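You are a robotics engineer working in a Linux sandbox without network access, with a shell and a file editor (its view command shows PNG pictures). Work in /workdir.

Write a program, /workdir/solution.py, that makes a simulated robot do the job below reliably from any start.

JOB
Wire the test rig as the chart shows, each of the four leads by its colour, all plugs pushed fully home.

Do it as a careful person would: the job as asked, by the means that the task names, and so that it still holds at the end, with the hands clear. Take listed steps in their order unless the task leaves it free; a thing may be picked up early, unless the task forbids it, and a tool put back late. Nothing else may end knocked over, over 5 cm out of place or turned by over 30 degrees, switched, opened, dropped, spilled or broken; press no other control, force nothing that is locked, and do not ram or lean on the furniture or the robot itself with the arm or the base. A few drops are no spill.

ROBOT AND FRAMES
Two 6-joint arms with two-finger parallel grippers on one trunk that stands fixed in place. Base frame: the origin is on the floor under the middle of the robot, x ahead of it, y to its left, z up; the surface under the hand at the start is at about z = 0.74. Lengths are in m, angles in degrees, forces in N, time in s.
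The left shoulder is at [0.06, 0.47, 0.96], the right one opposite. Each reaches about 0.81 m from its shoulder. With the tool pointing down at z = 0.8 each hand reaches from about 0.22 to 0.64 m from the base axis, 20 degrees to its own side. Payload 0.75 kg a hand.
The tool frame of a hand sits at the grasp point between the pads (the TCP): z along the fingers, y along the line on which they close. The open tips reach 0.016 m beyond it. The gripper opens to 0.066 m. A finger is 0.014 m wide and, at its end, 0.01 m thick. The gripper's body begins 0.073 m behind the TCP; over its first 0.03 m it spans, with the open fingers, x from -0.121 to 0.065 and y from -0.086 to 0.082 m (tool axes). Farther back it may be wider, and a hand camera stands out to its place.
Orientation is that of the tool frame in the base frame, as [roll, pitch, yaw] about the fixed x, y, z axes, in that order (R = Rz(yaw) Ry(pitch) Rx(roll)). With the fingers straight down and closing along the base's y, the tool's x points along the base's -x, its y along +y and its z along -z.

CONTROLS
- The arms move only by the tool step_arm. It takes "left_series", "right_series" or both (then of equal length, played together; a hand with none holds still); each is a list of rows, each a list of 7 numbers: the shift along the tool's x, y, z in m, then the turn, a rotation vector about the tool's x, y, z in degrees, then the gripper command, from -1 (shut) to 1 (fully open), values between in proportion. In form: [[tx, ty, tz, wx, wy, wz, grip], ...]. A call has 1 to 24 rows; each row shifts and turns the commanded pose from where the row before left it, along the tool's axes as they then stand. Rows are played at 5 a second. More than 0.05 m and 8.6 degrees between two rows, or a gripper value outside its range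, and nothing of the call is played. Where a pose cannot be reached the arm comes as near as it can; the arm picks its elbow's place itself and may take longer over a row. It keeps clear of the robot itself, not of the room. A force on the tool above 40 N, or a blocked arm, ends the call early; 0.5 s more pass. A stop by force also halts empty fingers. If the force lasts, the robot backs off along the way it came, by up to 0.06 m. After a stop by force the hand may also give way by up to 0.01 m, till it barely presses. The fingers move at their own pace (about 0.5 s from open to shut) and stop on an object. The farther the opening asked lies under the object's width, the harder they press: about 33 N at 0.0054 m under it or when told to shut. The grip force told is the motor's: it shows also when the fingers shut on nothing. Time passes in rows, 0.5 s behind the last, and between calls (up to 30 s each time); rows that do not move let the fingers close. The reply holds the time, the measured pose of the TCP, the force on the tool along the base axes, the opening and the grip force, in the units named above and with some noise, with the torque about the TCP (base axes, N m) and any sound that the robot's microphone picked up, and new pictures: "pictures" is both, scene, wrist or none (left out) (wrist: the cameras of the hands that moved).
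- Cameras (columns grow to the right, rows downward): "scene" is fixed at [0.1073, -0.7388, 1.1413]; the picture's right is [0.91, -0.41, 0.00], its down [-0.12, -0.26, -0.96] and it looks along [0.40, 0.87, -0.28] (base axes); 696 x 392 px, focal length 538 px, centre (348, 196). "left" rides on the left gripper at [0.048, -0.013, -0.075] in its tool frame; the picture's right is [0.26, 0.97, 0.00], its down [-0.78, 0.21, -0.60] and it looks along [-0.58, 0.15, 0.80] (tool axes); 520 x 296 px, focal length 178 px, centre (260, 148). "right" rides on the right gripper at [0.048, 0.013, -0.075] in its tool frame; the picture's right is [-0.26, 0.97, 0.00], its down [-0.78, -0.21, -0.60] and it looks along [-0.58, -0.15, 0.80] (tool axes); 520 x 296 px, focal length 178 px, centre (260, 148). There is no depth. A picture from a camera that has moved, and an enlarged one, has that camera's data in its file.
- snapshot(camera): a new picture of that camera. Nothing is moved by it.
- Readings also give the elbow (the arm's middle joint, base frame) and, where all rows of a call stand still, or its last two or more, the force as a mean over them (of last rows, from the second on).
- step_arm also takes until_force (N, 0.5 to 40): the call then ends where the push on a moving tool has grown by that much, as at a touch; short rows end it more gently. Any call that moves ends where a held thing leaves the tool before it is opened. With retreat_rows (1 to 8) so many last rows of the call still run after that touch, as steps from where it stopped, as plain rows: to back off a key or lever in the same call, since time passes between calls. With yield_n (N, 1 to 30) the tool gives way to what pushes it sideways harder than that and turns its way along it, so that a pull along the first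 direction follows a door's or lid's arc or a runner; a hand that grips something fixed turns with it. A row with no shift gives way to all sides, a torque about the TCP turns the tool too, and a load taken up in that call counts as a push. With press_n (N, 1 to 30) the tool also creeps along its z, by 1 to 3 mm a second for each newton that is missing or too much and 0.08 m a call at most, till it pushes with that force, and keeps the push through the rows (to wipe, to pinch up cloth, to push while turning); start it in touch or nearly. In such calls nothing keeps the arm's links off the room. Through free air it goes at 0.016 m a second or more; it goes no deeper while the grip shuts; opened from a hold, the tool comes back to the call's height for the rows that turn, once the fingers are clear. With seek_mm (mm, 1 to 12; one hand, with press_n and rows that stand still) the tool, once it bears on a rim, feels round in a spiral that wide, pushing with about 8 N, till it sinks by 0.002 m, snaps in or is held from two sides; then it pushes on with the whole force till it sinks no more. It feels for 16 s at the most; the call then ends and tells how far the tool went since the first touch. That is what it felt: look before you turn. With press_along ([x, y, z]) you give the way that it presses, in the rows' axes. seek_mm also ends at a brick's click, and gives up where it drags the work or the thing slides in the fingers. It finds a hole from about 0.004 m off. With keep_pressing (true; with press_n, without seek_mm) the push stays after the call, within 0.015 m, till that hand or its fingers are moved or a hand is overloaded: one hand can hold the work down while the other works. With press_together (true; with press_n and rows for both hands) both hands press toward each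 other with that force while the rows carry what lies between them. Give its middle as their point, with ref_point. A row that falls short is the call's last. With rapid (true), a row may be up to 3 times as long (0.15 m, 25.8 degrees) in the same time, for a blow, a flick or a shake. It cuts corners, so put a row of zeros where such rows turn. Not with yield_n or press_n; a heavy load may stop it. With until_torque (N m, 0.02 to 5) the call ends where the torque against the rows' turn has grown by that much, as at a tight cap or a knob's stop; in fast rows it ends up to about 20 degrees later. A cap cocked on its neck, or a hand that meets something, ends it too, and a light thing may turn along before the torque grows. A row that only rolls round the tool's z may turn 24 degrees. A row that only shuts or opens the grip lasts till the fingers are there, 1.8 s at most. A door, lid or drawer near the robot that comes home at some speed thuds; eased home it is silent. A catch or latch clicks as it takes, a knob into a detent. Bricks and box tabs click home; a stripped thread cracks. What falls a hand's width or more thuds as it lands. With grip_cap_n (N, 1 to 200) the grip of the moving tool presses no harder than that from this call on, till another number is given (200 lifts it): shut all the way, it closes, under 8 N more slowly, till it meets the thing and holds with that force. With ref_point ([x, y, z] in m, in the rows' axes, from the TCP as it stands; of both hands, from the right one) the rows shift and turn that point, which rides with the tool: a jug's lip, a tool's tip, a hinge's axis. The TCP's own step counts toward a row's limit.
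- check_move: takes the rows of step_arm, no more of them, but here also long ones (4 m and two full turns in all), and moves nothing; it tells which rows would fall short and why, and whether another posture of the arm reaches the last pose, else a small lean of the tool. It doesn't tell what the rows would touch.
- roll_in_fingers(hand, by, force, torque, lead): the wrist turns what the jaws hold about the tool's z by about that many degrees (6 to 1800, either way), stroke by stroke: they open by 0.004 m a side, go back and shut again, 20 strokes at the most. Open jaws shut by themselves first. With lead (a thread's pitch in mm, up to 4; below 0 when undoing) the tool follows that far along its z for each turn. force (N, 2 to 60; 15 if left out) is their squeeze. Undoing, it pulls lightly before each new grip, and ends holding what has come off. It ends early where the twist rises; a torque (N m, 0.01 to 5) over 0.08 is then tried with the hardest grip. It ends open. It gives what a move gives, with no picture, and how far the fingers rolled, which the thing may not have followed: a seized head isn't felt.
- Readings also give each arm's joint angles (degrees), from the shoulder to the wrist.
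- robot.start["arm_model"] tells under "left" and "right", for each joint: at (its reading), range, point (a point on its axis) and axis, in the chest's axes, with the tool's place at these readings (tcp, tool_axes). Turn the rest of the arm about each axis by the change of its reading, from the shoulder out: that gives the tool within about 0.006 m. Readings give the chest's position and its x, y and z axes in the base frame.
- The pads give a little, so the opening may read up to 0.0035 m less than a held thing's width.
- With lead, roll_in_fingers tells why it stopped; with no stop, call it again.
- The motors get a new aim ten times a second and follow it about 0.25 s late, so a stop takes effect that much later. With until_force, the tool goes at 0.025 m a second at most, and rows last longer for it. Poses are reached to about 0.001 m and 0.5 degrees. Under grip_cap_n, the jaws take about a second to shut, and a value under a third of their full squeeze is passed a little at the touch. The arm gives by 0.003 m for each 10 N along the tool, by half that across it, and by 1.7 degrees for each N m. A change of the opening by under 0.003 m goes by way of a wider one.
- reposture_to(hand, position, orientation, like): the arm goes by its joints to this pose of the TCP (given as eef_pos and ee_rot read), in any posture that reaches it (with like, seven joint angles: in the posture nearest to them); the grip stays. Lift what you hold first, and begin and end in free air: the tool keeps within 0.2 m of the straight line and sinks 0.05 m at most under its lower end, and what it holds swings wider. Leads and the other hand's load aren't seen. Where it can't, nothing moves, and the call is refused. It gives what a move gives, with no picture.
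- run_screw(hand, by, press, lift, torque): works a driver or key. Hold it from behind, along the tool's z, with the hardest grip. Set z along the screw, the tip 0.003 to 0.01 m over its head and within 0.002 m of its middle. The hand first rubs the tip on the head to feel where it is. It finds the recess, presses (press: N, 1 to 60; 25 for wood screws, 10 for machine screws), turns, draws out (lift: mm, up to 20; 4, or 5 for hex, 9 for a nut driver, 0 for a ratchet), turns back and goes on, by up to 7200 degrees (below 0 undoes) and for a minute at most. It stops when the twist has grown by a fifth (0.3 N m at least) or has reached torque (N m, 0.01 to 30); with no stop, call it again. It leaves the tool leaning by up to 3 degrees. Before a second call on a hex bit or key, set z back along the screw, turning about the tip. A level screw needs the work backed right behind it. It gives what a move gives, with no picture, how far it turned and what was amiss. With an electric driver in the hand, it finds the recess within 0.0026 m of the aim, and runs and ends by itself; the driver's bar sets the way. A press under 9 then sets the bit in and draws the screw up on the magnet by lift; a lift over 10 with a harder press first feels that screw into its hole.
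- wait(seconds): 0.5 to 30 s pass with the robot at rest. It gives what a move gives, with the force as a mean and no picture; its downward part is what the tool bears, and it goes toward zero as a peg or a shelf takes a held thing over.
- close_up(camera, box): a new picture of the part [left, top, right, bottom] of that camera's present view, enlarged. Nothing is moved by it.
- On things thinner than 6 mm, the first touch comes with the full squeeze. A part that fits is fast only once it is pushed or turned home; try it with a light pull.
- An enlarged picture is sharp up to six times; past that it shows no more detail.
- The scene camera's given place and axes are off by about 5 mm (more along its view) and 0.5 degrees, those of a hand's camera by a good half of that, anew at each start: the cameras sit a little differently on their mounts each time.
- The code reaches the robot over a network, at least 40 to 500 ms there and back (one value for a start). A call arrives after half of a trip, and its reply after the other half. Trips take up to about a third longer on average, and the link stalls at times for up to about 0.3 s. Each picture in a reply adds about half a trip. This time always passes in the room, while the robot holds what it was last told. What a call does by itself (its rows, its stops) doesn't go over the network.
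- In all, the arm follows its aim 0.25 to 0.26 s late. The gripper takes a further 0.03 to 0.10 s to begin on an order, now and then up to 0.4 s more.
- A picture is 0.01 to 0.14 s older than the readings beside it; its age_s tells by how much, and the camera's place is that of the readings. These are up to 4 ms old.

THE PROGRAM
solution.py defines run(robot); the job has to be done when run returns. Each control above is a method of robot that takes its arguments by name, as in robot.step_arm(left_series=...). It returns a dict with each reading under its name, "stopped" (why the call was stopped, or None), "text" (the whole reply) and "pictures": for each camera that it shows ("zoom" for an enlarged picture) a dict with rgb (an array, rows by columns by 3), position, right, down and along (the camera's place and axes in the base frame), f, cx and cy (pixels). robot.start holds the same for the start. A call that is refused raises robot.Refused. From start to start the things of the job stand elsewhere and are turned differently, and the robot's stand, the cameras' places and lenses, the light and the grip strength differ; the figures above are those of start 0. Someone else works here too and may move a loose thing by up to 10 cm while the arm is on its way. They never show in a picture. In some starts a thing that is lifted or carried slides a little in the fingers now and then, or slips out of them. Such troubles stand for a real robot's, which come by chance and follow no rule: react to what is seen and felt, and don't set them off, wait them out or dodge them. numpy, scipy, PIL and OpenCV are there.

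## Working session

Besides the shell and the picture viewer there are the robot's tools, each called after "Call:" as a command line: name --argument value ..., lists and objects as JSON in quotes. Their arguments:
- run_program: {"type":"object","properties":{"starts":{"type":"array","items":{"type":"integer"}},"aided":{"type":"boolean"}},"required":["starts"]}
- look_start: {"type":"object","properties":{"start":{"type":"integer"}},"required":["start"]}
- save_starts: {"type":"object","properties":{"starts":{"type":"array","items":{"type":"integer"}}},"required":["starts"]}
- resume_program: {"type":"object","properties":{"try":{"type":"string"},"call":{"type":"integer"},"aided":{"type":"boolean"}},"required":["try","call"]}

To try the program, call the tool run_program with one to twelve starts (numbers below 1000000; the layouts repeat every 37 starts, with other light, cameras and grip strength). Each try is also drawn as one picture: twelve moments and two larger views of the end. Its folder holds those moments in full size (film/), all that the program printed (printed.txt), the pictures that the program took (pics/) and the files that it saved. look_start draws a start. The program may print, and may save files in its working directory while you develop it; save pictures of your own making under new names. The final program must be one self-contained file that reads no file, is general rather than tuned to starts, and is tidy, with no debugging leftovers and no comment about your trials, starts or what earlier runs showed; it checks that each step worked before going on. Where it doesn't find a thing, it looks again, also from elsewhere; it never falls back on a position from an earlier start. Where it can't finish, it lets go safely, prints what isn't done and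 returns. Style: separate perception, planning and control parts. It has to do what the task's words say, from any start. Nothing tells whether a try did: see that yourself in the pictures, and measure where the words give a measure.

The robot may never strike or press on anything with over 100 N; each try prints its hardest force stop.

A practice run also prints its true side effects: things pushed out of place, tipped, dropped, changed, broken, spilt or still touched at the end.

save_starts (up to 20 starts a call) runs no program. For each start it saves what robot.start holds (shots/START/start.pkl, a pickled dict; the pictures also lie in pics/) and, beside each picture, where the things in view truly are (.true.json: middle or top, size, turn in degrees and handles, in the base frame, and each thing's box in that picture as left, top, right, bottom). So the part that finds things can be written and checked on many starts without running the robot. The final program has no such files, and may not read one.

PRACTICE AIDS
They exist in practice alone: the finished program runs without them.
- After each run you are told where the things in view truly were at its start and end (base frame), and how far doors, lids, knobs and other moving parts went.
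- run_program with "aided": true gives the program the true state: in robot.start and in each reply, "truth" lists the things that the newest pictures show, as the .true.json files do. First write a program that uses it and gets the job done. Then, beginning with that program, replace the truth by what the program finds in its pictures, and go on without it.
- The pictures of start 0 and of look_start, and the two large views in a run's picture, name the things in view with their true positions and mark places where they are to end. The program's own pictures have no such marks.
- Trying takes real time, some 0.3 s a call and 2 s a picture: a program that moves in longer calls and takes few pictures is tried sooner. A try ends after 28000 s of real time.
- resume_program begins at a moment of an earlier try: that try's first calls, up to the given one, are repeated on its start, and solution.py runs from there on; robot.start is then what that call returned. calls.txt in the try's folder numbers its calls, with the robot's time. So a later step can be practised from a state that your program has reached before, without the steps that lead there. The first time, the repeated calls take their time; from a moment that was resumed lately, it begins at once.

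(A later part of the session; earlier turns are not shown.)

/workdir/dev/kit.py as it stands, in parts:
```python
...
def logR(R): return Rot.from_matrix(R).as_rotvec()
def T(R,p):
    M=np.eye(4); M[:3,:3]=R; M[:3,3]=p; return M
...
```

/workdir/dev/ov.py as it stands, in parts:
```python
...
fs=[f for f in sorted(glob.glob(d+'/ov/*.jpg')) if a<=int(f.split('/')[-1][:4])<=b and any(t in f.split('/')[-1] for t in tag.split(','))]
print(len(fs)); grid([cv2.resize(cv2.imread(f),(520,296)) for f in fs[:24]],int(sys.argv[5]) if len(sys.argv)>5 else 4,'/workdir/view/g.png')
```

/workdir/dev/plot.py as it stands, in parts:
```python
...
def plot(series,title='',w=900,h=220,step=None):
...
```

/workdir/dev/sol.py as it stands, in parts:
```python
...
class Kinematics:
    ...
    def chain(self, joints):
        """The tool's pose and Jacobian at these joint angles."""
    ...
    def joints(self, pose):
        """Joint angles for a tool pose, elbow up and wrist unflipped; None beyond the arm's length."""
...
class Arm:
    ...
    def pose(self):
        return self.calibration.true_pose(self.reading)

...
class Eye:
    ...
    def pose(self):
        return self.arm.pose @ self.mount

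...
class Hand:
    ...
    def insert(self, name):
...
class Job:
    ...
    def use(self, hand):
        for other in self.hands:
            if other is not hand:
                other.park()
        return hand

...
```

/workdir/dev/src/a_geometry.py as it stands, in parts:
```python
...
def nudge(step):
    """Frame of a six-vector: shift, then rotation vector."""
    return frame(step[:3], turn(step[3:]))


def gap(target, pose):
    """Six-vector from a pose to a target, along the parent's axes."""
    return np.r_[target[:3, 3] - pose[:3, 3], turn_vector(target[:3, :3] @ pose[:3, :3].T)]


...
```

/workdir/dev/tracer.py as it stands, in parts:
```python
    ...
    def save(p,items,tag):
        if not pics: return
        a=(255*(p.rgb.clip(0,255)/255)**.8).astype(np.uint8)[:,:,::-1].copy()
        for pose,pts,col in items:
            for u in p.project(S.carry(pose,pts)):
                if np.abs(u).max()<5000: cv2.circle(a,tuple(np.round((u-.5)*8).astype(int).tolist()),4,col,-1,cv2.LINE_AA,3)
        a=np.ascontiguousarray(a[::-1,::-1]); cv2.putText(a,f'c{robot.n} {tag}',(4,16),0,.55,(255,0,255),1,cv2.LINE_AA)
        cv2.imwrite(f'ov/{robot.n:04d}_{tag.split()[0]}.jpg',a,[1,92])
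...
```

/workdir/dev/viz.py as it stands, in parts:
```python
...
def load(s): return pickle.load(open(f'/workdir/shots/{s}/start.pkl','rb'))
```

```bash
cd /workdir; python - <<'E'
import sys,pickle; sys.path.insert(0,'/workdir/dev')
import numpy as np
np.set_printoptions(precision=2,suppress=True,linewidth=200)
L=[]
with open('/workdir/runs/014_start0/log.pkl','rb') as f:
    while True:
        try: n,k,r=pickle.load(f)
        except EOFError: break
        r['pictures']={}
        L.append((n,k,r))
pickle.dump(L,open('/tmp/L14.pkl','wb'))
from collections import Counter
print(Counter(k for n,a,r in L for k in r))
for i in (968,969,970,992): print(i,L[i][1],L[i][2]['text'],'\n')
import re
print(Counter(re.sub(r'[-\d.]+','#',l)[:100] for n,a,r in L[1:] for l in r['text'].split('\n')).most_common(40))
E
```

```text
Counter({'stopped': 1502, 'text': 1502, 'pictures': 1502, 't': 1389, 'left_eef_pos': 1389, 'left_ee_rot': 1389, 'left_contact_force': 1389, 'left_torque': 1389, 'left_gripper_width': 1389, 'left_gripper_force': 1389, 'left_joint angles': 1389, 'left_elbow': 1389, 'right_eef_pos': 1389, 'right_ee_rot': 1389, 'right_contact_force': 1389, 'right_torque': 1389, 'right_gripper_width': 1389, 'right_gripper_force': 1389, 'right_joint angles': 1389, 'right_elbow': 1389, 'chest position': 1389, 'chest axes': 1389, "right joints allow a turn about the tool's z of": 1189, "left joints allow a turn about the tool's z of": 199, 'left_mean force': 148, 'right_mean force': 148, '2.99 times; it has an f, cx and cy of its own': 61, '3.01 times; it has an f, cx and cy of its own': 20, 'heard': 19, '2.00 times; it has an f, cx and cy of its own': 17, '2.50 times; it has an f, cx and cy of its own': 8, '2.49 times; it has an f, cx and cy of its own': 7, 'arm_model': 1})
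968 {'right_series': [[-0.0022467182931850127, -0.0007054519446544893, -1.335493719245573e-05, 0.2004469840607051, -0.6451577779144254, 0.3235716245718775, -1.0]], 'pictures': 'none'} t: 1077.3
left_eef_pos: [0.3374, 0.4124, 0.9996]
left_ee_rot: [-176.7, 1.3, -176.8]
left_contact_force: [0.3, -0.1, 0.4]
left_torque: [0.03, 0.02, 0.0]
left_gripper_width: 0.0658
left_gripper_force: 0.0
left_joint angles: [9.6, -14.4, 0.0, 117.2, 3.0, 75.2, 12.0]
left_elbow: [0.0434, 0.4737, 1.2647]
right_eef_pos: [0.4391, -0.0698, 0.7872]
right_ee_rot: [-178.3, 25.8, -179.1]
right_contact_force: [-4.6, 1.1, 3.8]
right_torque: [-0.11, 0.01, -0.07]
right_gripper_width: 0.0113
right_gripper_force: 33.1
right_joint angles: [54.2, 43.6, 0.0, 80.8, -31.1, 45.3, 73.7]
right_elbow: [0.2071, -0.2662, 1.135]
right joints allow a turn about the tool's z of: [100.0, -250.0]
chest position: [0.0009, -0.0, 0.9599]
chest axes: [[1.0, 0.0, 0.0001], [0.0, 1.0, 0.0], [-0.0001, 0.0, 1.0]] 

969 {'right_series': [[-0.006017621118191041, 0.0014519643881823197, -0.004045103441413289, 0.36481966419903944, -0.38011405207419885, -0.5932125582992775, -1.0]], 'pictures': 'none'} t: 1078.3
left_eef_pos: [0.3374, 0.4124, 0.9996]
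left_ee_rot: [-176.7, 1.3, -176.8]
left_contact_force: [-0.6, 0.0, 0.0]
left_torque: [0.04, 0.0, -0.02]
left_gripper_width: 0.0658
left_gripper_force: 0.1
left_joint angles: [9.6, -14.4, 0.0, 117.2, 3.0, 75.2, 12.0]
left_elbow: [0.0434, 0.4737, 1.2647]
right_eef_pos: [0.439, -0.0716, 0.7842]
right_ee_rot: [-177.2, 25.5, -178.2]
right_contact_force: [-10.3, -5.1, 0.8]
right_torque: [0.09, -0.02, 0.09]
right_gripper_width: 0.0113
right_gripper_force: 32.8
right_joint angles: [54.2, 44.1, 0.0, 80.0, -30.7, 46.4, 72.5]
right_elbow: [0.2067, -0.2634, 1.1334]
right joints allow a turn about the tool's z of: [100.0, -240.0]
chest position: [0.0009, -0.0, 0.9599]
chest axes: [[1.0, 0.0, 0.0002], [0.0, 1.0, 0.0], [-0.0002, 0.0, 1.0]] 

970 {'right_series': [[-0.007404662427943465, -0.0009160106890601649, -0.012131992005551262, -1.1405751848806607, -1.086368713600316, 0.8340918719623565, -1.0]], 'pictures': 'none'} t: 1079.3
left_eef_pos: [0.3375, 0.4124, 0.9996]
left_ee_rot: [-176.7, 1.3, -176.8]
left_contact_force: [0.3, -0.1, -0.3]
left_torque: [-0.02, -0.01, -0.01]
left_gripper_width: 0.0658
left_gripper_force: 0.0
left_joint angles: [9.6, -14.4, 0.0, 117.2, 3.0, 75.2, 12.0]
left_elbow: [0.0434, 0.4737, 1.2647]
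right_eef_pos: [0.4389, -0.0719, 0.7837]
right_ee_rot: [-177.0, 25.8, -178.0]
right_contact_force: [-1.8, 7.1, -1.7]
right_torque: [-0.02, 0.15, -0.04]
right_gripper_width: 0.0113
right_gripper_force: 33.1
right_joint angles: [54.3, 44.1, 0.0, 80.1, -31.2, 46.3, 72.9]
right_elbow: [0.2067, -0.2634, 1.1334]
right joints allow a turn about the tool's z of: [100.0, -240.0]
chest position: [0.0009, -0.0, 0.9599]
chest axes: [[1.0, 0.0, 0.0001], [0.0, 1.0, 0.0], [-0.0001, 0.0, 1.0]] 

992 {'right_series': [[0.008411608179811236, 0.0010628557108363773, -0.0019350288606452826, 0.45616829470714576, 0.7264093002723898, -0.05425854658069146, -1.0], [0.008434514677861382, 0.0010558176783399126, -0.0018366715284171553, 0.45616829470714615, 0.7264093002723935, -0.054258546580691694, -1.0], [0.008456178312916451, 0.0010495851852756338, -0.0017379788270470709, 0.45616829470714626, 0.7264093002723899, -0.054258546580691756, -1.0]], 'pictures': 'none'} t: 1102.0
left_eef_pos: [0.3375, 0.4123, 0.9994]
left_ee_rot: [-176.7, 1.3, -176.8]
left_contact_force: [0.1, -1.3, -0.1]
left_torque: [0.0, -0.01, -0.01]
left_gripper_width: 0.0658
left_gripper_force: 0.0
left_joint angles: [9.6, -14.4, 0.0, 117.2, 3.0, 75.2, 12.0]
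left_elbow: [0.0449, 0.4727, 1.2654]
right_eef_pos: [0.4242, -0.0682, 0.7859]
right_ee_rot: [-176.1, 23.4, -178.4]
right_contact_force: [0.2, 3.0, -0.2]
right_torque: [0.08, -0.09, 0.1]
right_gripper_width: 0.0112
right_gripper_force: 32.8
right_joint angles: [55.6, 44.1, 0.0, 79.4, -28.4, 49.1, 72.2]
right_elbow: [0.2028, -0.2653, 1.1345]
right joints allow a turn about the tool's z of: [100.0, -240.0]
chest position: [0.0003, -0.0011, 0.96]
chest axes: [[1.0, 0.0, 0.0], [0.0, 1.0, 0.0], [0.0, 0.0, 1.0]]
heard: pop 

[('t: #', 1388), ('left_eef_pos: [#, #, #]', 1388), ('left_ee_rot: [#, #, #]', 1388), ('left_contact_force: [#, #, #]', 1388), ('left_torque: [#, #, #]', 1388), ('left_gripper_width: #', 1388), ('left_gripper_force: #', 1388), ('left_joint angles: [#, #, #, #, #, #, #]', 1388), ('left_elbow: [#, #, #]', 1388), ('right_eef_pos: [#, #, #]', 1388), ('right_ee_rot: [#, #, #]', 1388), ('right_contact_force: [#, #, #]', 1388), ('right_torque: [#, #, #]', 1388), ('right_gripper_width: #', 1388), ('right_gripper_force: #', 1388), ('right_joint angles: [#, #, #, #, #, #, #]', 1388), ('right_elbow: [#, #, #]', 1388), ('chest position: [#, #, #]', 1388), ('chest axes: [[#, #, #], [#, #, #], [#, #, #]]', 1388), ("right joints allow a turn about the tool's z of: [#, #]", 1189), ("left joints allow a turn about the tool's z of: [#, #]", 199), ('left_mean force: [#, #, #]', 148), ('right_mean force: [#, #, #]', 148), ('# times; it has an f, cx and cy of its own', 113), ('heard: snap', 13), ('heard: pop', 6)]
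```

```bash
cd /workdir; cat > /tmp/a.py <<'E'
import sys,pickle; sys.path.insert(0,'/workdir/dev')
import numpy as np, sol as S
np.set_printoptions(precision=2,suppress=True,linewidth=200)
L=pickle.load(open('/tmp/L14.pkl','rb'))
h='right'; K=S.Kinematics(L[0][2],h)
q=np.array(L[0][2][h+'_joint angles'])[S.MOVING_JOINTS]*S.DEG
aim=K.chain(q)[0]; D=[]
for i,(n,k,r) in enumerate(L):
    if h+'_series' not in k: continue
    for row in k[h+'_series']: aim=aim@S.nudge(np.r_[row[:3],np.array(row[3:6])*S.DEG])
    q=np.array(r[h+'_joint angles'])[S.MOVING_JOINTS]*S.DEG; P,J=K.chain(q)
    tau=-J.T@np.r_[r[h+'_contact_force'],r[h+'_torque']]
    qc=K.joints(aim); D.append(np.r_[i,(qc-q)/S.DEG,tau,S.gap(aim,P)*np.r_[1e3,1e3,1e3,57.3,57.3,57.3]])
D=np.array(D); np.save('/tmp/D.npy',D)
import matplotlib; matplotlib.use('Agg'); import matplotlib.pyplot as plt
f,a=plt.subplots(6,2,figsize=(18,12))
for j in range(6):
    a[j,0].scatter(D[:,1+j],D[:,7+j],c=D[:,0],s=5)
    m=D[:,0]<140; kp=np.polyfit(D[m,1+j],D[m,7+j],1); print(j,kp)
    a[j,1].plot(D[:,0],D[:,1+j]-D[:,7+j]/kp[0],'.',ms=3)
plt.tight_layout(); plt.savefig('/workdir/view/g.png')
E
python /tmp/a.py
```

```text
Traceback (most recent call last):
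  File "/tmp/a.py", line 15, in <module>
    import matplotlib; matplotlib.use('Agg'); import matplotlib.pyplot as plt
    ^^^^^^^^^^^^^^^^^
ModuleNotFoundError: No module named 'matplotlib'
```

```bash
cd /workdir; cat > /tmp/b.py <<'E'
import numpy as np
np.set_printoptions(precision=2,suppress=True,linewidth=200)
D=np.load('/tmp/D.npy')
m=D[:,0]<140
kp=np.array([np.polyfit(D[m,1+j],D[m,7+j],1) for j in range(6)]); print(kp.T)
R=D[:,1:7]-D[:,7:13]/kp[:,0]
for a in range(0,1500,60):
    m=(D[:,0]>=a)&(D[:,0]<a+60)
    if m.sum(): print(a,m.sum(),np.median(R[m],0),R[m].std(0))
for d,r in zip(D,R):
    if 962<d[0]<1000: print(int(d[0]),d[1:7],d[7:13],r)
E
python /tmp/b.py
```

```text
[[ 1.88  0.82  4.15  0.7   2.49  0.01]
 [ 0.04  0.07 -0.92  0.03 -0.66 -0.01]]
0 47 [-0.03 -0.17  0.23 -0.15  0.18  2.37] [0.24 1.17 0.25 0.48 0.33 2.64]
60 55 [ 0.03  0.15  0.26 -0.07  0.23  0.6 ] [0.18 1.34 0.34 0.55 0.4  1.95]
120 54 [-0.03  0.34  0.12  0.23  0.12  0.97] [0.24 1.08 0.26 0.38 0.42 2.39]
180 56 [ 0.04  0.06  0.02  0.29  0.18 -0.46] [0.26 1.45 0.27 0.39 0.36 3.34]
240 55 [ 0.18 -0.27 -0.01  0.64  0.37  1.27] [0.3  1.99 0.35 0.58 0.48 3.22]
300 56 [-0.14  0.43  0.03  0.33 -0.02  0.73] [0.36 2.72 0.35 0.28 0.48 4.13]
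360 55 [-0.04  0.4   0.42  0.34  0.29  1.06] [0.41 2.12 0.42 0.43 0.6  3.56]
420 9 [-0.02 -0.09  0.01  0.25 -0.05 -0.02] [0.26 0.88 0.39 0.48 0.42 1.69]
540 54 [-0.02  0.22 -0.03 -0.02  0.11  0.13] [0.2  1.31 0.25 0.33 0.27 2.45]
600 56 [-0.03  0.84  0.16  0.24  0.13  1.39] [0.42 1.43 0.24 0.35 0.37 3.29]
660 55 [0.07 0.55 0.18 0.53 0.07 2.23] [0.23 1.74 0.28 0.65 0.53 3.97]
720 56 [-0.16  0.78  0.2   0.36  0.1  -0.19] [0.34 1.65 0.41 0.24 0.61 2.21]
780 21 [0.11 2.11 0.57 0.6  0.38 1.74] [0.31 1.92 0.41 0.5  0.59 2.64]
900 47 [-0.15  0.62 -0.03  0.31 -0.07  0.1 ] [0.28 1.62 0.26 0.34 0.43 2.14]
960 57 [-0.45  2.1  -0.15  0.35 -0.71 -0.64] [1.16 2.1  1.06 1.1  0.7  2.99]
1020 56 [-2.4   1.38 -0.79 -1.99 -2.2  -0.5 ] [0.4  1.11 0.95 0.78 0.83 2.07]
1080 57 [-2.2   1.55 -0.7  -1.6  -2.64  0.25] [0.29 1.31 0.26 0.36 0.45 2.61]
1140 57 [-2.11  1.13 -0.74 -1.09 -2.34 -0.04] [0.33 1.14 0.37 0.58 0.56 2.96]
1200 56 [-2.07  1.11 -0.37 -1.24 -2.61 -0.62] [0.39 1.95 1.1  1.02 1.11 2.4 ]
1260 57 [-2.3   0.02 -0.18 -2.15 -2.9   0.27] [0.33 1.83 0.52 0.51 0.53 2.35]
1320 57 [-2.02  1.35 -0.59 -1.78 -2.49 -0.16] [0.42 2.63 0.36 0.76 0.54 2.42]
1380 56 [-1.97  1.63 -0.35 -1.01 -2.64 -0.34] [0.45 1.27 0.29 0.39 0.65 2.84]
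1440 58 [-1.98  1.05 -0.65 -0.94 -2.59 -0.56] [0.29 1.89 0.6  0.46 0.7  3.15]
963 [-0.33  0.96 -0.06 -0.06 -0.63 -0.15] [-0.37  1.23 -1.15 -0.26 -1.19 -0.04] [-0.13 -0.55  0.22  0.31 -0.15  2.71]
964 [-0.45  1.09 -0.06 -0.06 -0.63 -0.86] [-0.02  1.52 -1.84 -0.27 -1.72 -0.05] [-0.43 -0.76  0.39  0.33  0.06  3.18]
965 [-0.56  1.12  0.14 -0.06 -0.93 -0.59] [-0.82  2.36 -1.35 -0.31 -1.51 -0.02] [-0.12 -1.76  0.47  0.39 -0.32  1.36]
966 [-0.71  1.22  0.24  0.53 -1.11 -0.49] [-0.34  3.39 -0.12  0.11 -1.26 -0.01] [-0.53 -2.92  0.27  0.38 -0.61 -0.06]
967 [-0.68  1.17  0.24 -0.06 -1.02 -0.19] [-0.55  2.64 -0.57 -0.09 -1.25 -0.01] [-0.38 -2.06  0.38  0.07 -0.52  0.83]
968 [-0.88  1.07 -0.05 -0.22 -0.42 -0.49] [-2.18  1.66  0.4  -0.37 -0.07 -0.01] [ 0.28 -0.97 -0.15  0.31 -0.4   0.68]
969 [-0.9   0.57 -0.54 -0.62 -0.2  -0.39] [-2.26 -1.25 -3.22 -1.02 -1.38  0.04] [ 0.3   2.1   0.23  0.84  0.36 -3.67]
970 [-1.11 -1.61  0.81 -0.71 -0.94  0.09] [-3.36 -0.21  1.04 -0.71  1.17 -0.02] [ 0.68 -1.36  0.56  0.31 -1.41  1.77]
971 [-1.1  -1.98  0.58 -0.29 -0.58  0.01] [-3.13 -0.05  1.49 -0.42  1.37  0.06] [ 0.57 -1.92  0.23  0.32 -1.13 -4.64]
972 [-0.9  -2.07  0.26 -0.59 -0.05  0.21] [-2.75 -1.17  0.96 -0.49  1.42  0.05] [ 0.57 -0.64  0.03  0.11 -0.62 -3.53]
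973 [-0.52 -2.14 -0.68 -0.96 -0.34  0.28] [-1.23 -3.47 -2.77 -0.94 -0.5  -0.04] [ 0.13  2.1  -0.02  0.39 -0.13  3.76]
974 [-0.66 -2.08 -0.66 -0.46 -0.84 -0.37] [-1.34 -5.17 -4.28 -1.14 -1.1   0.04] [ 0.05  4.24  0.37  1.17 -0.4  -3.47]
975 [-0.89 -2.08 -0.66 -0.08 -0.6  -0.95] [-1.54 -2.54 -2.63 -0.83 -0.84 -0.  ] [-0.07  1.02 -0.03  1.11 -0.26 -0.55]
976 [-0.96 -2.08 -0.66 -0.28 -0.64 -0.79] [-1.95 -3.62 -3.1  -1.07 -0.69 -0.01] [ 0.08  2.35  0.08  1.25 -0.36  0.19]
977 [-1.02 -2.08 -0.66 -0.4  -0.8  -0.59] [-2.04 -4.88 -3.98 -1.27 -0.88 -0.  ] [ 0.06  3.88  0.3   1.42 -0.44 -0.36]
978 [-1.14 -2.08 -0.66 -0.63 -0.92 -0.54] [-2.58 -4.69 -3.7  -1.28 -0.79  0.03] [ 0.24  3.65  0.23  1.21 -0.6  -3.26]
979 [-1.04 -1.98 -0.66 -1.31 -0.76  0.06] [-2.55 -5.85 -4.49 -1.55 -0.93 -0.03] [ 0.32  5.16  0.42  0.92 -0.39  2.11]
980 [-1.14 -0.12 -1.05 -1.59 -0.13  0.16] [-2.63 -4.84 -4.91 -1.68 -1.31 -0.03] [0.26 5.8  0.13 0.81 0.4  2.43]
981 [-1.15  0.04 -1.12 -1.87 -0.18  0.35] [-3.28 -5.39 -5.7  -1.9  -1.55  0.05] [ 0.59  6.63  0.25  0.86  0.44 -3.92]
982 [-1.35 -0.01 -1.01 -1.31 -0.54 -0.09] [-3.08 -4.17 -5.21 -1.86 -1.62 -0.04] [0.29 5.09 0.25 1.36 0.11 3.41]
983 [-1.39  0.01 -1.07 -0.67 -0.88 -0.83] [-2.97 -0.7  -3.66 -1.25 -1.97 -0.  ] [ 0.19  0.87 -0.18  1.13 -0.08 -0.47]
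984 [-1.49  0.14 -1.33 -0.39 -0.68 -1.09] [-2.08 -3.65 -5.58 -1.54 -2.3  -0.03] [-0.38  4.61  0.02  1.83  0.25  1.13]
985 [-1.57  0.26 -1.45 -0.54 -0.78 -1.13] [-2.79 -4.32 -7.33 -1.99 -3.13 -0.04] [-0.08  5.54  0.32  2.31  0.48  1.84]
986 [-1.75  0.27 -1.48 -0.7  -1.17 -1.26] [-3.09 -3.84 -7.92 -2.11 -3.71 -0.02] [-0.1   4.96  0.43  2.32  0.32  0.67]
987 [-1.92  0.49 -1.71 -0.76 -1.17 -1.4 ] [-3.38 -2.63 -8.37 -2.25 -4.39 -0.07] [-0.13  3.7   0.31  2.46  0.6   4.5 ]
988 [-2.    0.5  -1.74 -1.02 -1.46 -1.33] [-3.93 -2.24 -8.76 -2.45 -4.78 -0.11] [0.09 3.24 0.37 2.5  0.46 7.79]
989 [-2.17  0.62 -1.78 -1.17 -1.75 -1.37] [ -4.54  -2.23 -10.16  -2.78  -5.74  -0.09] [0.24 3.34 0.67 2.82 0.56 6.02]
990 [-2.17  0.52 -1.78 -1.27 -1.85 -1.37] [ -4.49  -1.92 -10.13  -2.76  -5.84  -0.1 ] [0.21 2.88 0.66 2.69 0.5  6.4 ]
992 [-2.1   0.3  -1.   -1.12 -1.69 -1.08] [-1.11  0.46  0.96 -0.03  0.72  0.06] [-1.51 -0.26 -1.23 -1.08 -1.98 -5.46]
993 [-2.28  0.51 -1.61 -1.11 -1.69 -1.4 ] [0.4  0.35 0.46 0.2  0.21 0.02] [-2.5   0.08 -1.72 -1.4  -1.77 -2.62]
994 [-2.46  0.71 -1.93 -1.09 -1.78 -1.62] [-0.13 -0.55 -1.45 -0.25 -0.71  0.01] [-2.39  1.38 -1.58 -0.72 -1.5  -2.71]
995 [-2.44  0.92 -1.85 -1.07 -1.77 -1.64] [ 0.14 -0.14 -1.63 -0.23 -1.04 -0.  ] [-2.52  1.09 -1.45 -0.74 -1.36 -1.28]
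996 [-2.42  1.14 -2.27 -0.95 -1.66 -1.76] [ 0.28 -0.26 -1.67 -0.18 -1.07  0.01] [-2.57  1.45 -1.87 -0.69 -1.23 -2.24]
997 [-2.4   1.35 -2.   -1.03 -1.75 -1.68] [ 0.23  0.02 -1.62 -0.15 -1.08  0.03] [-2.52  1.33 -1.61 -0.81 -1.31 -3.72]
998 [-2.48  1.37 -2.03 -1.01 -1.63 -1.69] [ 0.13 -0.67 -1.84 -0.22 -1.01  0.04] [-2.54  2.19 -1.59 -0.7  -1.23 -5.1 ]
999 [-2.45  1.48 -2.27 -0.99 -1.61 -1.81] [ 0.18 -0.11 -1.69 -0.14 -1.11  0.03] [-2.55  1.61 -1.86 -0.79 -1.16 -3.87]
```

```bash
cd /workdir; for r in 174,198 603,628 675,698 758,780 1101,1125 1176,1198 495,515 1019,1052; do sed -n ${r}p /tmp/t.txt | sed -E 's/ y-?[0-9]+ p/ p/; s/ r-?[0-9]+\)/)/; s/ o[0-9.]+ q4.* q5 [0-9]+//; s/ +/ /g; s/ [lr] 1 tip//' | grep -v "loc\|glide\|push_home" | cut -c1-100; echo; done
```

```text
c121(-2.3,-166.9,39.9 p-0.5) lead [-1. -1. -5.9] F [-0.5 -1.2 0.9]
c122(-3.2,-166.1,39.7 p-0.0) lead [ 0.4 -1. -5.7] F [-1.4 -2.8 1.7]
c123(-2.0,-165.2,40.7 p-0.1) lead [ 0.7 -1.8 -6.4] F [-3.7 -4.1 1.1]
c124(-1.3,-165.4,39.9 p0.2) lead [ 0.6 -2.3 -6.2] F [-3.4 -4.6 0.5]
c125(1.5,-165.2,40.3 p-0.4) lead [ 0.9 -2.1 -5.9] F [-3.4 -3. 1.9]
c126(1.5,-165.5,39.3 p0.0) lead [-0.2 -3.2 -5.6] F [-4.2 -1.2 4.9]
c127(1.6,-165.9,39.3 p0.0) lead [ 2.2 -3.8 -4.8] F [-3.7 -1.3 3. ]
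c128(1.7,-165.7,40.0 p0.1) lead [ 3.6 -4. -5. ] F [-6. -4.1 1.5]
c129(2.6,-165.9,39.5 p0.2) lead [ 4.1 -4. -4.6] F [-7.7 -5.2 0.9]
c130(3.3,-166.1,40.1 p0.1) lead [ 4.9 -4. -4.8] F [-8. -3. 1.2]
c131(4.1,-165.9,39.8 p0.0) lead [ 6.2 -4.2 -4.5] F [-9.9 -6. 3.4]
c132(4.6,-165.3,39.7 p0.1) lead [ 7.7 -4.9 -4.4] F [-12.6 -8.2 4.6]
c133(5.3,-165.8,39.6 p0.2) lead [ 9. -4.4 -4.4] F [-14.7 -8.8 6.3]
c134(6.0,-166.2,39.5 p0.3) lead [10.3 -4. -4.3] F [-15.7 -8.6 6.8]
c135(9.1,-165.4,40.1 p0.2) lead [ 9.3 -4.8 -4.8] F [-13.5 -7.6 4.8], 'heard': 'snap'}
c136(10.1,-165.4,39.5 p0.4) lead [10.3 -4.8 -4.3] F [-15.2 -9.5 5.1]
c137(10.3,-166.0,39.2 p0.6) lead [12. -4.2 -4.1] F [-19.1 -11.4 6.9]
c138(10.5,-165.3,39.3 p0.8) lead [13.9 -5. -4.4] F [-22.5 -14. 11.1]
c139(10.3,-165.6,39.2 p0.9) lead [14. -4.7 -4.3] F [-22. -13.6 10.3]
c140 = fit_held -> fit(-8.0,-0.2,17.1 p-17.3) 1.00 102
c140 > let_go right
c141 r 2 tip(9.6,-166.0,39.4 p0.9) lead [0.2 0.3 0. ] F [-2.1 -0.2 8. ]

c456(-5.8,3.5,38.8 p-0.7) lead [ 1.3 0.3 -3.2] F [-4.5 5.6 1.1]
c457(-3.9,3.4,40.3 p-0.5) lead [ 0.9 0.8 -3.6] F [-4.6 5.3 1.6]
c458(-2.6,5.2,39.4 p0.2) lead [ 0.9 -0.5 -3.2] F [-3.6 5.5 0.5]
c459(-1.2,4.0,40.5 p0.1) lead [-1.1 -1.7 -3.4] F [-3.3 6.2 1. ]
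c460(-0.4,4.3,40.0 p0.1) lead [ 1.6 -0.2 -3.4] F [-4.8 5.3 1.3]
c461(1.4,3.3,40.2 p-0.0) lead [ 1.3 0.4 -3.6] F [-4.4 5.6 1.1]
c462(3.0,4.4,39.9 p-0.3) lead [ 1.3 0. -3.3] F [-3.2 2. 1.4]
c463(3.5,3.6,40.0 p-0.3) lead [ 2.8 0.8 -3.4] F [-6.3 5.5 2.4]
c464(5.6,3.6,40.5 p-0.4) lead [ 2.7 0.9 -3.9] F [-8.8 8.7 2.8]
c465(7.8,3.7,40.0 p-0.4) lead [ 2.5 0.7 -3.4] F [-7.1 8.4 3.3]
c466(8.5,3.9,39.8 p-0.2) lead [ 3.8 0.7 -3.3] F [-9.6 9.3 3.9]
c467(9.5,3.4,40.2 p-0.2) lead [ 4.7 1.1 -3.6] F [-10.3 9.6 5.3]
c468(10.1,3.8,39.9 p-0.0) lead [ 6.1 0.7 -3.4] F [-12.1 10.2 5.8]
c469(10.3,3.2,39.7 p0.1) lead [ 7.8 1.4 -3.3] F [-13.1 11.8 6.2]
c470(11.5,3.3,40.1 p0.1) lead [ 8.7 1.4 -3.7] F [-16.3 12.8 7.3]
c471(13.1,4.0,39.9 p0.2) lead [ 9. 0.8 -3.6] F [-15.4 12. 6.8]
c472(14.7,3.0,40.0 p0.2) lead [ 9.4 1.7 -3.6] F [-16.7 13.4 7.8], 'heard': 'snap'}
c473(15.2,3.4,39.7 p0.4) lead [10.9 1.3 -3.4] F [-19. 15. 8.9]
c474(15.2,3.2,40.1 p0.4) lead [10.8 1.5 -3.8] F [-18.3 14.9 9.4]
c475 = fit_held -> fit(-8.6,0.5,16.6 p-19.7) 0.65 60
c475 > let_go left
c476 l 2 tip(16.1,4.2,40.5 p-3.3) lead [ 0.4 0.1 -0.1] F [-2. -0.7 7.7]
c477(15.7,4.4,40.3 p-3.2) lead [ 0.7 -0.1 0. ] F [-2.1 3. 0.3]

c508(-2.8,125.1,40.0 p-0.1) lead [ 0.4 -0.8 -3.2] F [-2.9 3.3 1.8]
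c509(-2.2,125.4,39.6 p-0.1) lead [ 1.3 -1.1 -2.8] F [-4.5 3.6 1.4]
c510(-0.4,124.1,40.4 p-0.2) lead [ 0.9 -0.1 -3.2] F [-3.4 3.6 1.8]
c511(0.6,125.1,39.9 p-0.1) lead [ 0.4 -0.3 -3. ] F [-2.8 1.5 1.4]
c512(1.5,126.3,39.5 p0.1) lead [ 0.7 -0.2 -2.8] F [-2.5 2.4 1.4]
c513(1.9,124.9,39.9 p0.1) lead [-0.8 -1.6 -2.9] F [-3.2 3.3 0.7]
c514(2.8,125.6,39.6 p0.0) lead [ 1.3 -0.3 -2.5] F [-4.5 4. 0.7]
c515(4.1,125.5,39.8 p-0.0) lead [ 1.5 -0.6 -2.4] F [-5.9 5.3 2.8]
c516(4.7,126.0,39.0 p0.2) lead [ 2.7 -1. -1.7] F [-8.3 5.5 2.7]
c517(8.6,125.6,40.2 p-0.0) lead [ 0.9 -0.7 -2.8] F [-7.3 5.9 3. ]
c518(8.8,126.0,39.7 p0.2) lead [ 2.5 -1. -2.4] F [-8.2 5.2 2.4]
c519(9.5,125.0,39.9 p0.3) lead [ 3.9 0. -2.7] F [-10.3 6.9 3.5]
c520(10.5,125.8,39.6 p0.4) lead [ 4.7 -0.7 -2.5] F [-12.5 8.3 6.1]
c521(11.1,125.3,39.7 p0.4) lead [ 6.1 -0.2 -2.5] F [-14.3 7.9 6.7]
c522(12.9,125.4,39.3 p0.4) lead [ 6.4 -0.3 -2.2] F [-12.4 7.6 5.4]
c523(14.6,125.3,39.0 p0.5) lead [ 6.6 -0.2 -2. ] F [-15. 8.5 6.5], 'heard': 'snap'}
c524(15.2,125.7,39.0 p0.8) lead [ 7.8 -0.4 -2.1] F [-19.9 10.9 10.3]
c525(15.5,125.5,39.3 p0.8) lead [ 7.6 -0.2 -2.4] F [-21.2 10.8 11.2]
c526 = fit_held -> fit(-10.4,0.5,16.2 p-18.3) 0.61 55
c526 > let_go left
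c527(15.1,125.3,45.2 p-8.4) lead [ 0.8 0.2 -0.1] F [-0.7 -0.2 6.6]

c563(-4.8,-274.0,41.1 p-0.0) lead [ 1. -1. -6.3] F [-3. -2.1 1.3]
c564(-3.2,-275.7,39.4 p-0.0) lead [ 1.4 -0.1 -5.2] F [-3.6 -2.6 1.7]
c565(-2.1,-274.7,39.1 p0.2) lead [ 1.3 -0.5 -4.8] F [-3.4 -2.8 1.9]
c566(-0.2,-273.7,40.5 p-0.2) lead [ 1. -1.7 -5.3] F [-7.1 -2.8 6.7]
c567(0.2,-274.1,40.5 p-0.2) lead [ 0.5 -2.1 -5.9] F [-5.1 -1.4 9.5]
c568(-0.3,-273.8,40.4 p-0.2) lead [ 1.2 -4.6 -6.3] F [-4.3 -1.4 6.1]
c569(-0.4,-274.1,40.4 p-0.2) lead [ 1.8 -5.2 -6.6] F [-5.6 0. 5.1]
c570(0.3,-274.2,40.7 p-0.2) lead [ 1.6 -5.7 -7.2] F [-6.1 -2.2 7.4]
c571(-0.2,-274.2,40.4 p-0.0) lead [ 3.7 -6.4 -7.5] F [-8.3 -1.6 7.8]
c572(0.2,-273.7,40.8 p-0.0) lead [ 3.8 -7.5 -8.1] F [-10.9 -2.6 8. ]
c573(0.5,-274.6,40.1 p-0.0) lead [ 4.5 -7.8 -7.7] F [-10.6 -1. 7.8]
c574(2.1,-274.7,40.5 p-0.1) lead [ 4.5 -8.1 -8.3] F [-13.8 -3.4 9.4]
c575(4.1,-274.7,40.9 p0.1) lead [ 3.8 -6.7 -9.3] F [-12.1 -2.6 10.1]
c576(6.0,-274.6,40.6 p0.1) lead [ 4. -6.8 -9. ] F [-13.9 -4.7 11.4], 'heard': 'snap'}
c577(6.1,-275.3,40.6 p0.3) lead [ 5.9 -6.1 -9. ] F [-17.6 -5. 12.2]
c578(6.6,-274.6,40.7 p0.4) lead [ 7.4 -6.9 -9.1] F [-22.9 -6.7 14.5]
c579(6.2,-275.2,39.8 p0.5) lead [ 7.9 -6.4 -8.2] F [-23.3 -7.8 16. ]
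c580 = fit_held -> fit(-7.6,-0.0,16.6 p-24.2) 1.00 79
c580 > let_go right
c581 r 2 tip(5.2,-275.2,41.0 p-1.5) lead [ 0.1 0.1 -0.2] F [-3.3 -1.8 6. ]

c829(-2.7,44.4,39.6 p0.1) lead [-0.1 0.2 -1.6] F [-2.1 1.3 1.1]
c830(-1.8,44.9,40.1 p-0.2) lead [ 0.6 -0.5 -1.7] F [-3.5 4.7 0.7]
c831(-1.1,43.8,41.7 p-0.1) lead [-0.5 -0.2 -3.6] F [-2.5 2.4 1.4]
c832(-1.7,43.4,40.4 p0.3) lead [ 0.5 0.2 -4. ] F [-4.4 4.1 1. ]
c833(0.6,44.3,40.5 p-0.3) lead [ 0.6 0.2 -3.7] F [-3.4 4.3 2.6]
c834(0.6,43.1,39.3 p0.1) lead [ 1.2 0.7 -3.4] F [-4.1 4.6 1.5]
c835(1.4,43.6,39.0 p0.2) lead [ 0.9 0.9 -3.3] F [-3.3 2.4 4.6]
c836(1.7,43.6,39.5 p0.2) lead [ 2. 1.6 -2.7] F [-4.9 3.2 2.7]
c837(2.8,44.3,39.9 p-0.0) lead [ 2.5 1.2 -2.6] F [-4.8 4.4 1. ]
c838(3.9,44.3,40.0 p0.3) lead [ 2.3 -0.8 -3. ] F [-7.4 5.4 4.4]
c839(5.5,43.5,39.8 p0.2) lead [ 2.7 -0.1 -2.8] F [-6.7 6.4 4.3]
c840(7.8,43.5,40.5 p0.1) lead [ 2.4 -0.1 -3.4] F [-7.3 7.4 3.2]
c841(8.4,44.0,39.3 p0.3) lead [ 3.8 -0.3 -2.4] F [-11.1 10.1 5.4]
c842(9.8,43.9,39.7 p0.3) lead [ 4.3 -0.1 -2.7] F [-12.9 11.3 6.3]
c843(10.2,44.2,39.3 p0.5) lead [ 5.9 -0.4 -2.4] F [-14.9 11.5 8.1]
c844(12.6,43.9,40.3 p0.4) lead [ 5.5 -0.1 -3.4] F [-14. 10.9 7.4]
c845(14.9,43.6,40.4 p0.4) lead [ 5.1 0.2 -3.5] F [-15.7 12.4 8.4], 'heard': 'snap'}
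c846(14.4,43.6,39.9 p0.7) lead [ 7.6 0.3 -3.1] F [-19. 14.2 9.5]
c847(14.3,43.7,39.3 p0.7) lead [ 7.7 0.3 -2.6] F [-19.4 14.2 10.5]
c848 = fit_held -> fit(-9.0,0.1,15.5 p-23.4) 0.98 83
c848 > let_go left
c849(13.9,44.1,40.5 p0.5) lead [ 0. -0.1 -0.3] F [-4.6 4.3 3.8]

c884(-3.6,165.6,39.4 p0.2) lead [ 0.7 1.1 -3.8] F [-4.1 4.1 0.2]
c885(-2.6,165.5,40.5 p0.2) lead [ 1.2 0.8 -4.4] F [-4.8 3.4 1.3]
c886(-0.0,163.3,40.3 p-0.0) lead [ 1.2 1.3 -4.1] F [-5.3 3.7 1.8]
c887(0.9,165.7,39.9 p-0.2) lead [ 0.1 2. -3.9] F [-1.7 1.2 0.9]
c888(1.2,165.6,39.5 p0.0) lead [ 1.2 -0.2 -3.6] F [-3.1 2.6 1.2]
c889(1.6,165.1,39.9 p-0.0) lead [ 2.3 -0.2 -3.7] F [-6.9 4.8 4.7]
c890(3.4,165.4,39.8 p0.1) lead [ 1.9 -0.4 -3.6] F [-8.1 5.4 3.5]
c891(5.1,164.8,40.4 p-0.0) lead [ 2.1 0.2 -4.1] F [-6.9 5.7 5.7]
c892(7.4,165.4,40.3 p0.0) lead [ 1.7 -0.3 -4.1] F [-7.5 5.8 3.2]
c893(8.1,165.8,39.6 p0.2) lead [ 3. -0.6 -3.5] F [-9.2 6.6 5.1]
c894(9.2,165.3,39.9 p0.3) lead [ 3.8 -0.1 -3.8] F [-12.7 7.2 7.1]
c895(10.0,164.6,39.7 p0.4) lead [ 5. 0.7 -3.7] F [-13.9 7.4 8.9]
c896(10.7,164.7,39.7 p0.6) lead [ 6.2 0.7 -3.8] F [-17.1 8.9 9.5]
c897(12.6,164.9,39.0 p0.7) lead [ 6.2 0.5 -3.1] F [-16.2 9.2 8.1], 'heard': 'snap'}
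c898(14.5,165.2,39.4 p0.6) lead [ 6.3 0.2 -3.5] F [-17.4 8.6 9.5]
c899(14.5,164.8,39.1 p0.8) lead [ 8.3 0.6 -3.3] F [-21.4 9.1 12.2]
c900(14.1,165.1,38.9 p0.9) lead [ 8.6 0.3 -3.2] F [-22.8 8.6 12.5]
c901 = fit_held -> fit(-9.2,0.1,16.2 p-20.9) 0.80 71
c901 > let_go left
c902(13.8,164.8,40.8 p0.1) lead [-0.3 0.2 -0.4] F [-3.9 2.4 5.6]

c377(-2.8,-39.6,41.6 p-0.2) lead [ 0.6 -1. -5.5] F [-3.9 -7.9 0.6]
c378(-1.2,-39.9,41.0 p0.0) lead [ 0.5 -1. -5.4] F [-5.4 -7.9 1.8]
c379(-0.6,-40.7,40.3 p0.2) lead [ 1.3 -0.4 -4.8] F [-6.1 -8.4 1.5]
c380(-0.1,-39.9,41.5 p0.1) lead [ 2.3 -0.7 -5.4] F [-5.1 -7.3 1.1]
c381(0.8,-39.1,40.6 p0.0) lead [ 2.9 -1.7 -4.9] F [ -8.9 -11.2 4.5]
c382(1.0,-38.8,40.3 p-0.1) lead [ 3.4 -2.5 -4.2] F [-2.9 1.1 7.4]
c383(1.3,-38.9,40.4 p-0.2) lead [ 3.8 -3.3 -3.7] F [-5.4 -0.3 9.9]
c384(1.1,-39.0,40.7 p0.2) lead [ 5.5 -4. -3.7] F [-6.8 -7.7 3.2]
c385(1.3,-39.6,40.6 p0.3) lead [ 7.1 -4.7 -2.8] F [-9.4 -6.8 1.7]
c386(2.7,-39.8,40.8 p0.1) lead [ 7.8 -3.5 -2.5] F [-6.5 -3. 3.4]
c387(3.2,-39.2,40.8 p-0.1) lead [ 8.7 -4.2 -2.2] F [-8.1 -2.8 9.7]
c388(4.0,-38.7,40.8 p-0.4) lead [ 9.9 -4.5 -2.2] F [-13.8 -11.6 9. ]
c389(5.4,-38.9,41.4 p-0.1) lead [10.6 -4.3 -2.8] F [-17. -15.4 5.4]
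c390(7.9,-39.2,41.5 p-0.2) lead [10.1 -4. -2.9] F [-15.9 -14.8 4.2], 'heard': 'snap'}
c391(7.7,-39.3,41.1 p-0.1) lead [12.3 -4. -2.6] F [-17.6 -17.1 5.8]
c392(7.5,-39.2,41.0 p0.0) lead [12.6 -4.1 -2.4] F [-19.2 -15.9 7. ]
c393 = fit_held -> fit(-3.9,0.1,17.1 p-28.4) 0.96 99
c394 r 2 tip(6.8,-39.8,40.6 p0.0) lead [0.2 0.3 0.2] F [-5.9 -7.8 3.6]

c767(-6.5,-41.7,33.1 p0.5) lead [ 4. 1.9 13.6] F [ 4.4 7.7 -1.8]
c768(-4.8,-42.8,32.7 p0.4) lead [ 3.7 4.1 19.5] F [ 5.1 10. -2.2]
c769(-2.3,-39.0,40.0 p-0.1) lead [ 4.8 6. 23.5] F [ 0.9 0.9 -3.2]
c770(-0.8,-38.5,42.4 p-0.3) lead [ 4.3 4.7 21.2] F [ 4.1 8.1 -3.7]
c771(-1.0,-39.9,39.8 p-0.2) lead [ 2.5 1.6 16.7] F [ 3.8 8.5 -2.4]
c772(-0.8,-40.6,42.1 p-0.1) lead [3.1 0.7 2.4] F [-3.1 -6.7 -3.4]
c773(-1.0,-40.6,41.9 p-0.0) lead [3.8 1.1 0.9] F [-6.2 -9.3 -1.6]
c774(-1.1,-40.7,41.3 p0.0) lead [ 4.3 1.7 -0.1] F [-6. -9.9 -1.5]
c775(0.5,-38.5,41.7 p-0.2) lead [ 3.3 0.1 -1.4] F [-6.8 -9.8 0.2]
c776(0.4,-38.7,41.1 p-0.1) lead [ 3.9 -0.9 -2.2] F [-6.3 -6.7 0.7]
c777(0.6,-38.6,40.8 p0.1) lead [ 4.5 -2. -2.8] F [-6.8 -5.5 4.5]
c778(1.3,-38.4,41.2 p0.2) lead [ 5.6 -4. -3.5] F [ -9.5 -10.3 1.7]
c779(1.6,-38.5,41.3 p0.1) lead [ 5.7 -5.2 -4.5] F [-4.6 -2.1 0.8]
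c780(1.6,-38.8,39.3 p-0.3) lead [ 5.1 -7.4 -7.3] F [-7.1 -4.2 6.1]
c781(1.8,-39.2,39.2 p0.5) lead [ 6.1 -5.2 -2.3] F [-7.4 -8.1 -0.9]
c782(2.4,-39.4,39.9 p0.3) lead [ 7.4 -6.3 -2. ] F [-3.3 2. -1.9]
c783(1.9,-38.8,40.0 p0.2) lead [10.1 -6. -1.8] F [-5.2 -1.1 1.4]
c784(1.7,-39.0,38.9 p0.3) lead [11.4 -6.7 -0.7] F [-8. -3.6 1.8]
c785(3.5,-39.7,39.4 p-0.0) lead [ 9.7 -8. -0.5] F [-4.1 3.9 0.8]
c786(3.3,-40.0,39.4 p0.3) lead [11.9 -8. -0.6] F [-11. -6.4 -0.2]
c787(3.3,-40.0,39.4 p0.3) lead [13.9 -8. -0.6] F [-11.6 -8.3 0.8]
c788(3.6,-39.4,39.8 p0.4) lead [15.6 -8.6 -1. ] F [-14.5 -11.1 1.2]
c789(4.2,-39.5,39.0 p0.6) lead [17. -8.4 -0.3] F [-16.4 -12.7 0.9]
c790(6.9,-39.4,39.4 p0.6) lead [16.4 -8.6 -0.8] F [-16. -13.2 0.7]
c791(8.2,-39.1,39.4 p0.6) lead [17.1 -8.9 -0.8] F [-16.4 -13.2 3. ], 'heard': 'snap'}
c792(8.7,-39.2,39.2 p0.8) lead [18.6 -8.7 -0.6] F [-18.2 -14.2 1.8]
c793(8.7,-38.6,39.8 p1.0) lead [20.6 -9.3 -1.4] F [-22. -17.6 5.2]
c794(8.6,-38.9,39.3 p1.0) lead [20.7 -9.1 -0.8] F [-21.5 -17.5 5.2]
c795 = fit_held -> fit(-7.2,-0.1,16.4 p-16.7) 0.94 99
c795 > let_go right
c796 r 3 tip(8.1,-39.6,41.9 p-1.8) lead [ 0. 0.1 -1. ] F [-3.5 -5.8 1.9]
```

```bash
cd /workdir; grep -n "def true_plug" -A22 dev/exp.py; sed -n 1,3p runs/014_start0/calls.txt; sed -n 120,127p runs/014_start0/calls.txt | cut -c1-200
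cat > solution.py <<'E'
import sys; sys.path.insert(0,'/workdir/dev')
import numpy as np, kit
np.set_printoptions(precision=1,suppress=True,linewidth=200)
def run(robot):
    h='right'; P0=kit.pose(robot.start,h); t0=robot.start['t']
    def show(tag,r):
        P=kit.pose(r,h)
        ex=[l for l in r['text'].split('\n') if not l.startswith(('left','right_','right j','chest','t:'))]
        print(tag,f"t{r['t']-t0:.1f}",(P[:3,3]-P0[:3,3])*1e3,np.degrees(kit.logR(P[:3,:3]@P0[:3,:3].T)),'F',np.array(r[h+'_contact_force']),ex); return P
    def step(rows,**k): return robot.step_arm(**{h+'_series':rows},pictures='none',**k)
    Z=[0,0,0,0,0,0,-1]
    P=show('start',robot.start)
    ax=(P[:3,:3].T@[1,0,0]).tolist()
    show('press',step([Z]*15,press_n=15,press_along=ax,yield_n=3))
    show('rest',step([Z]))
    show('rest',step([Z]))
    show('press',step([Z]*10,press_n=18,press_along=ax))
    show('rest',step([Z]))
    show('open',step([Z[:6]+[0]]))
    show('rest',step([Z[:6]+[0]]))
    show('up',step([[0,0,-.01,0,0,0,0]]*3))
    robot.snapshot(camera=h)
E
```

```text
8:def true_plug(t,rig):
9-    kind='banana' if 'banana' in t['name'] else t['name'].split()[1]; sh=SHAPES[kind]
10-    yaw=wrap((t['yaw']+90)*DEG); yaw=yaw if abs(yaw)<np.pi/2 else wrap(yaw+np.pi)
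11-    return inverse(rig)@flat(*t['centre'][:2],.74+sh.height/2000,yaw)@frame((((sh.length+SLEEVE+sh.nose)/2-sh.nose)*MM,0,0))
12-def grasp_pose(P,kind,lean,back=None):
13-    sh=SHAPES[kind]; back=sh.length/2+2 if back is None else back
14-    p=carry(P,(-back*MM,0,0)); p[2]=(8.9*np.sin(lean)+15.3*np.cos(lean))*MM
15-    return frame(p,tool_axes(heading(P),lean))
16-def setup(robot,sides):
17-    rig=find_rig(Picture(robot.start['pictures']['scene'])); out={}
18-    for h in sides:
19-        a=Arm(robot,h,rig); e=Eye(a); s=1 if h=='left' else -1
20-        a.grip=0; a.travel(frame((-.10,s*.12-.03,.13),tool_axes(0,30*DEG)))
21-        print('mount',e.calibrate_mount(),e.mount[:3,3]*1e3); a.set_opening(.066)
22-        f=e.locate([e.wide()],True); print('loc',f.share,f.count,a.calibration.state*57.3); out[h]=a,e
23-    return rig,out
24-def pick_up(a,e,P,kind,colour,lean,back=None):
25-    G=grasp_pose(P,kind,lean,back); a.grip=2*(SHAPES[kind].width+16)/66-1
26-    H=moved(G,(-.02*np.cos(heading(P)),-.02*np.sin(heading(P)),.035)); a.travel(H); a.settle(H,spread(4,2))
27-    w=e.wide(); f=e.locate([w]); print('loc',f.share,f.count)
28-    g=inverse(e.pose)@P; z=e.close(carry(g,(-.012,0,0)),3); M=plug_model(kind,colour)
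29-    poses=np.array([g@frame((x,y,0)) for x,y in grid(*[np.arange(-20,20,1)*MM]*2)]); g=poses[edge_scores(z,poses,M(z,g),2.5).argmax()]
30-    f=fit_pose([z],M,g,g,spread((8,8,.5),(1,1,6)),(.02,.01,.005)); print('plug',f.share,gap(e.pose@f.pose,P)*U); P=e.pose@f.pose
1 3.6 s step_arm
2 5.3 s step_arm
3 6.2 s step_arm
120 144.1 s close_up
121 145.2 s step_arm
122 146.4 s step_arm
123 147.4 s step_arm
124 148.3 s step_arm
125 149.4 s step_arm
126 150.4 s step_arm
127 151.4 s step_arm
```

Call:
resume_program --try "014_start0" --call 124

```text
start 0: the program ran to its end; ended at 159 s after 9 calls; force stops 0; side effects: none; picture: runs/015_start0/film.png
truly, at the start (base frame, m): red test lead middle [0.322, 0.224, 0.743]; red banana plug middle [0.403, 0.304, 0.745], turned -62.0 degrees; red banana plug middle [0.433, 0.247, 0.745], turned -62.0 degrees; black test lead middle [0.28, 0.035, 0.743]; black banana plug middle [0.355, 0.121, 0.745], turned -58.0 degrees; black banana plug middle [0.391, 0.067, 0.745], turned -57.0 degrees; white test lead middle [0.229, 0.05, 0.775]; white wide plug middle [0.325, 0.071, 0.744], turned -98.0 degrees; white narrow plug middle [0.323, 0.0, 0.744], turned -101.0 degrees; orange test lead middle [0.269, -0.094, 0.742]; orange wide plug middle [0.381, -0.074, 0.744], turned -91.0 degrees; orange narrow plug middle [0.369, -0.13, 0.743], turned -90.0 degrees; black contact bar middle [0.385, 0.44, 0.751], turned -90.0 degrees; yellow torch module middle [0.45, 0.44, 0.751], turned -90.0 degrees; small mid-frame middle [0.371, -0.436, 0.754], turned -90.0 degrees; green charger board middle [0.385, 0.51, 0.755], turned -90.0 degrees
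truly, at the end (base frame, m): red test lead middle [0.322, 0.224, 0.743]; red banana plug middle [0.403, 0.304, 0.745], turned -62.0 degrees; red banana plug middle [0.433, 0.247, 0.745], turned -62.0 degrees; black test lead middle [0.28, 0.035, 0.743]; black banana plug middle [0.355, 0.121, 0.745], turned -59.0 degrees; black banana plug middle [0.391, 0.067, 0.745], turned -57.0 degrees; white test lead middle [0.231, 0.051, 0.773]; white wide plug middle [0.329, 0.071, 0.744], turned -99.0 degrees; white narrow plug middle [0.327, 0.0, 0.744], turned -102.0 degrees; orange test lead middle [0.315, -0.12, 0.753]; orange wide plug middle [0.442, -0.106, 0.78], turned -90.0 degrees; orange narrow plug middle [0.374, -0.216, 0.743], turned -120.0 degrees; black contact bar middle [0.385, 0.44, 0.751], turned -90.0 degrees; green charger board middle [0.385, 0.51, 0.755], turned -90.0 degrees; yellow torch module middle [0.45, 0.44, 0.751], turned -90.0 degrees; blue charge display middle [0.45, 0.5, 0.75], turned -90.0 degrees
start t0.0 [0. 0. 0.] [0. 0. 0.] F [-4.2 -3.9  1.5] []
press t3.8 [12.7  0.3 -0.7] [-0.5  1.6  0.5] F [-18.8  -6.6   6.4] ['heard: snap']
rest t4.8 [12.7  0.4 -0.7] [-0.3  1.7  0.5] F [-19.   -6.2   4.9] []
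rest t5.8 [12.7  0.4 -0.7] [-0.3  1.8  0.4] F [-18.   -6.6   4.7] []
press t8.6 [12.8  0.5 -0.6] [-0.4  2.2  0.5] F [-22.3  -8.8   8.9] []
rest t9.6 [12.9  0.5 -0.6] [-0.4  2.2  0.5] F [-22.4  -7.8   8.9] []
open t12.1 [12.4  0.3 -0.5] [-0.5  2.3  0.5] F [0.7 2.1 0.1] []
rest t13.0 [12.4  0.2 -0.5] [-0.5  2.3  0.5] F [1.9 1.2 0.9] []
up t14.4 [11.7 -6.7  4.3] [-2.1  2.7  0.7] F [ 0.1  6.3 -7.4] []
```

```bash
cd /workdir; cat > dev/xp.py <<'E'
import sys; sys.path.insert(0,'/workdir/dev')
import numpy as np, kit
np.set_printoptions(precision=1,suppress=True,linewidth=200)
class X:
    def __init__(s,robot,h='right'):
        s.r=robot; s.h=h; s.P0=s.P=kit.pose(robot.start,h); s.t0=robot.start['t']; s.show('start',robot.start)
    def show(s,tag,r):
        P=s.P=kit.pose(r,s.h); s.last=r
        ex=[l for l in r['text'].split('\n') if not l.startswith(('left','right_','right j','chest','t:'))]
        print(tag,f"t{r['t']-s.t0:.1f}",(P[:3,3]-s.P0[:3,3])*1e3,np.degrees(kit.logR(P[:3,:3]@s.P0[:3,:3].T)),'F',np.array(r[s.h+'_contact_force']),ex or ''); return P
    def ax(s,v): return (s.P[:3,:3].T@np.array(v,float)).tolist()
    def step(s,tag,v=(0,0,0),n=1,g=-1,**k): return s.show(tag,s.r.step_arm(**{s.h+'_series':[s.ax(np.array(v)*1e-3/n)+[0,0,0,g]]*n},pictures='none',**k))
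E
cat > solution.py <<'E'
import sys; sys.path.insert(0,'/workdir/dev')
from xp import *
def run(robot):
    x=X(robot)
    x.step('shift',(0,3,-2))
    x.step('seek',n=10,press_n=15,press_along=x.ax((1,0,0)),seek_mm=4)
    x.step('rest')
    x.step('press',n=10,press_n=15,press_along=x.ax((1,0,0)),yield_n=3)
    x.step('back',(-20,0,0),n=4)
    x.step('rest')
    x.step('shift',(0,-3,-3))
    x.step('seek',n=10,press_n=15,press_along=x.ax((1,0,0)),seek_mm=4)
    x.step('rest')
    robot.snapshot(camera='right')
E
```

```text
(no output)
```

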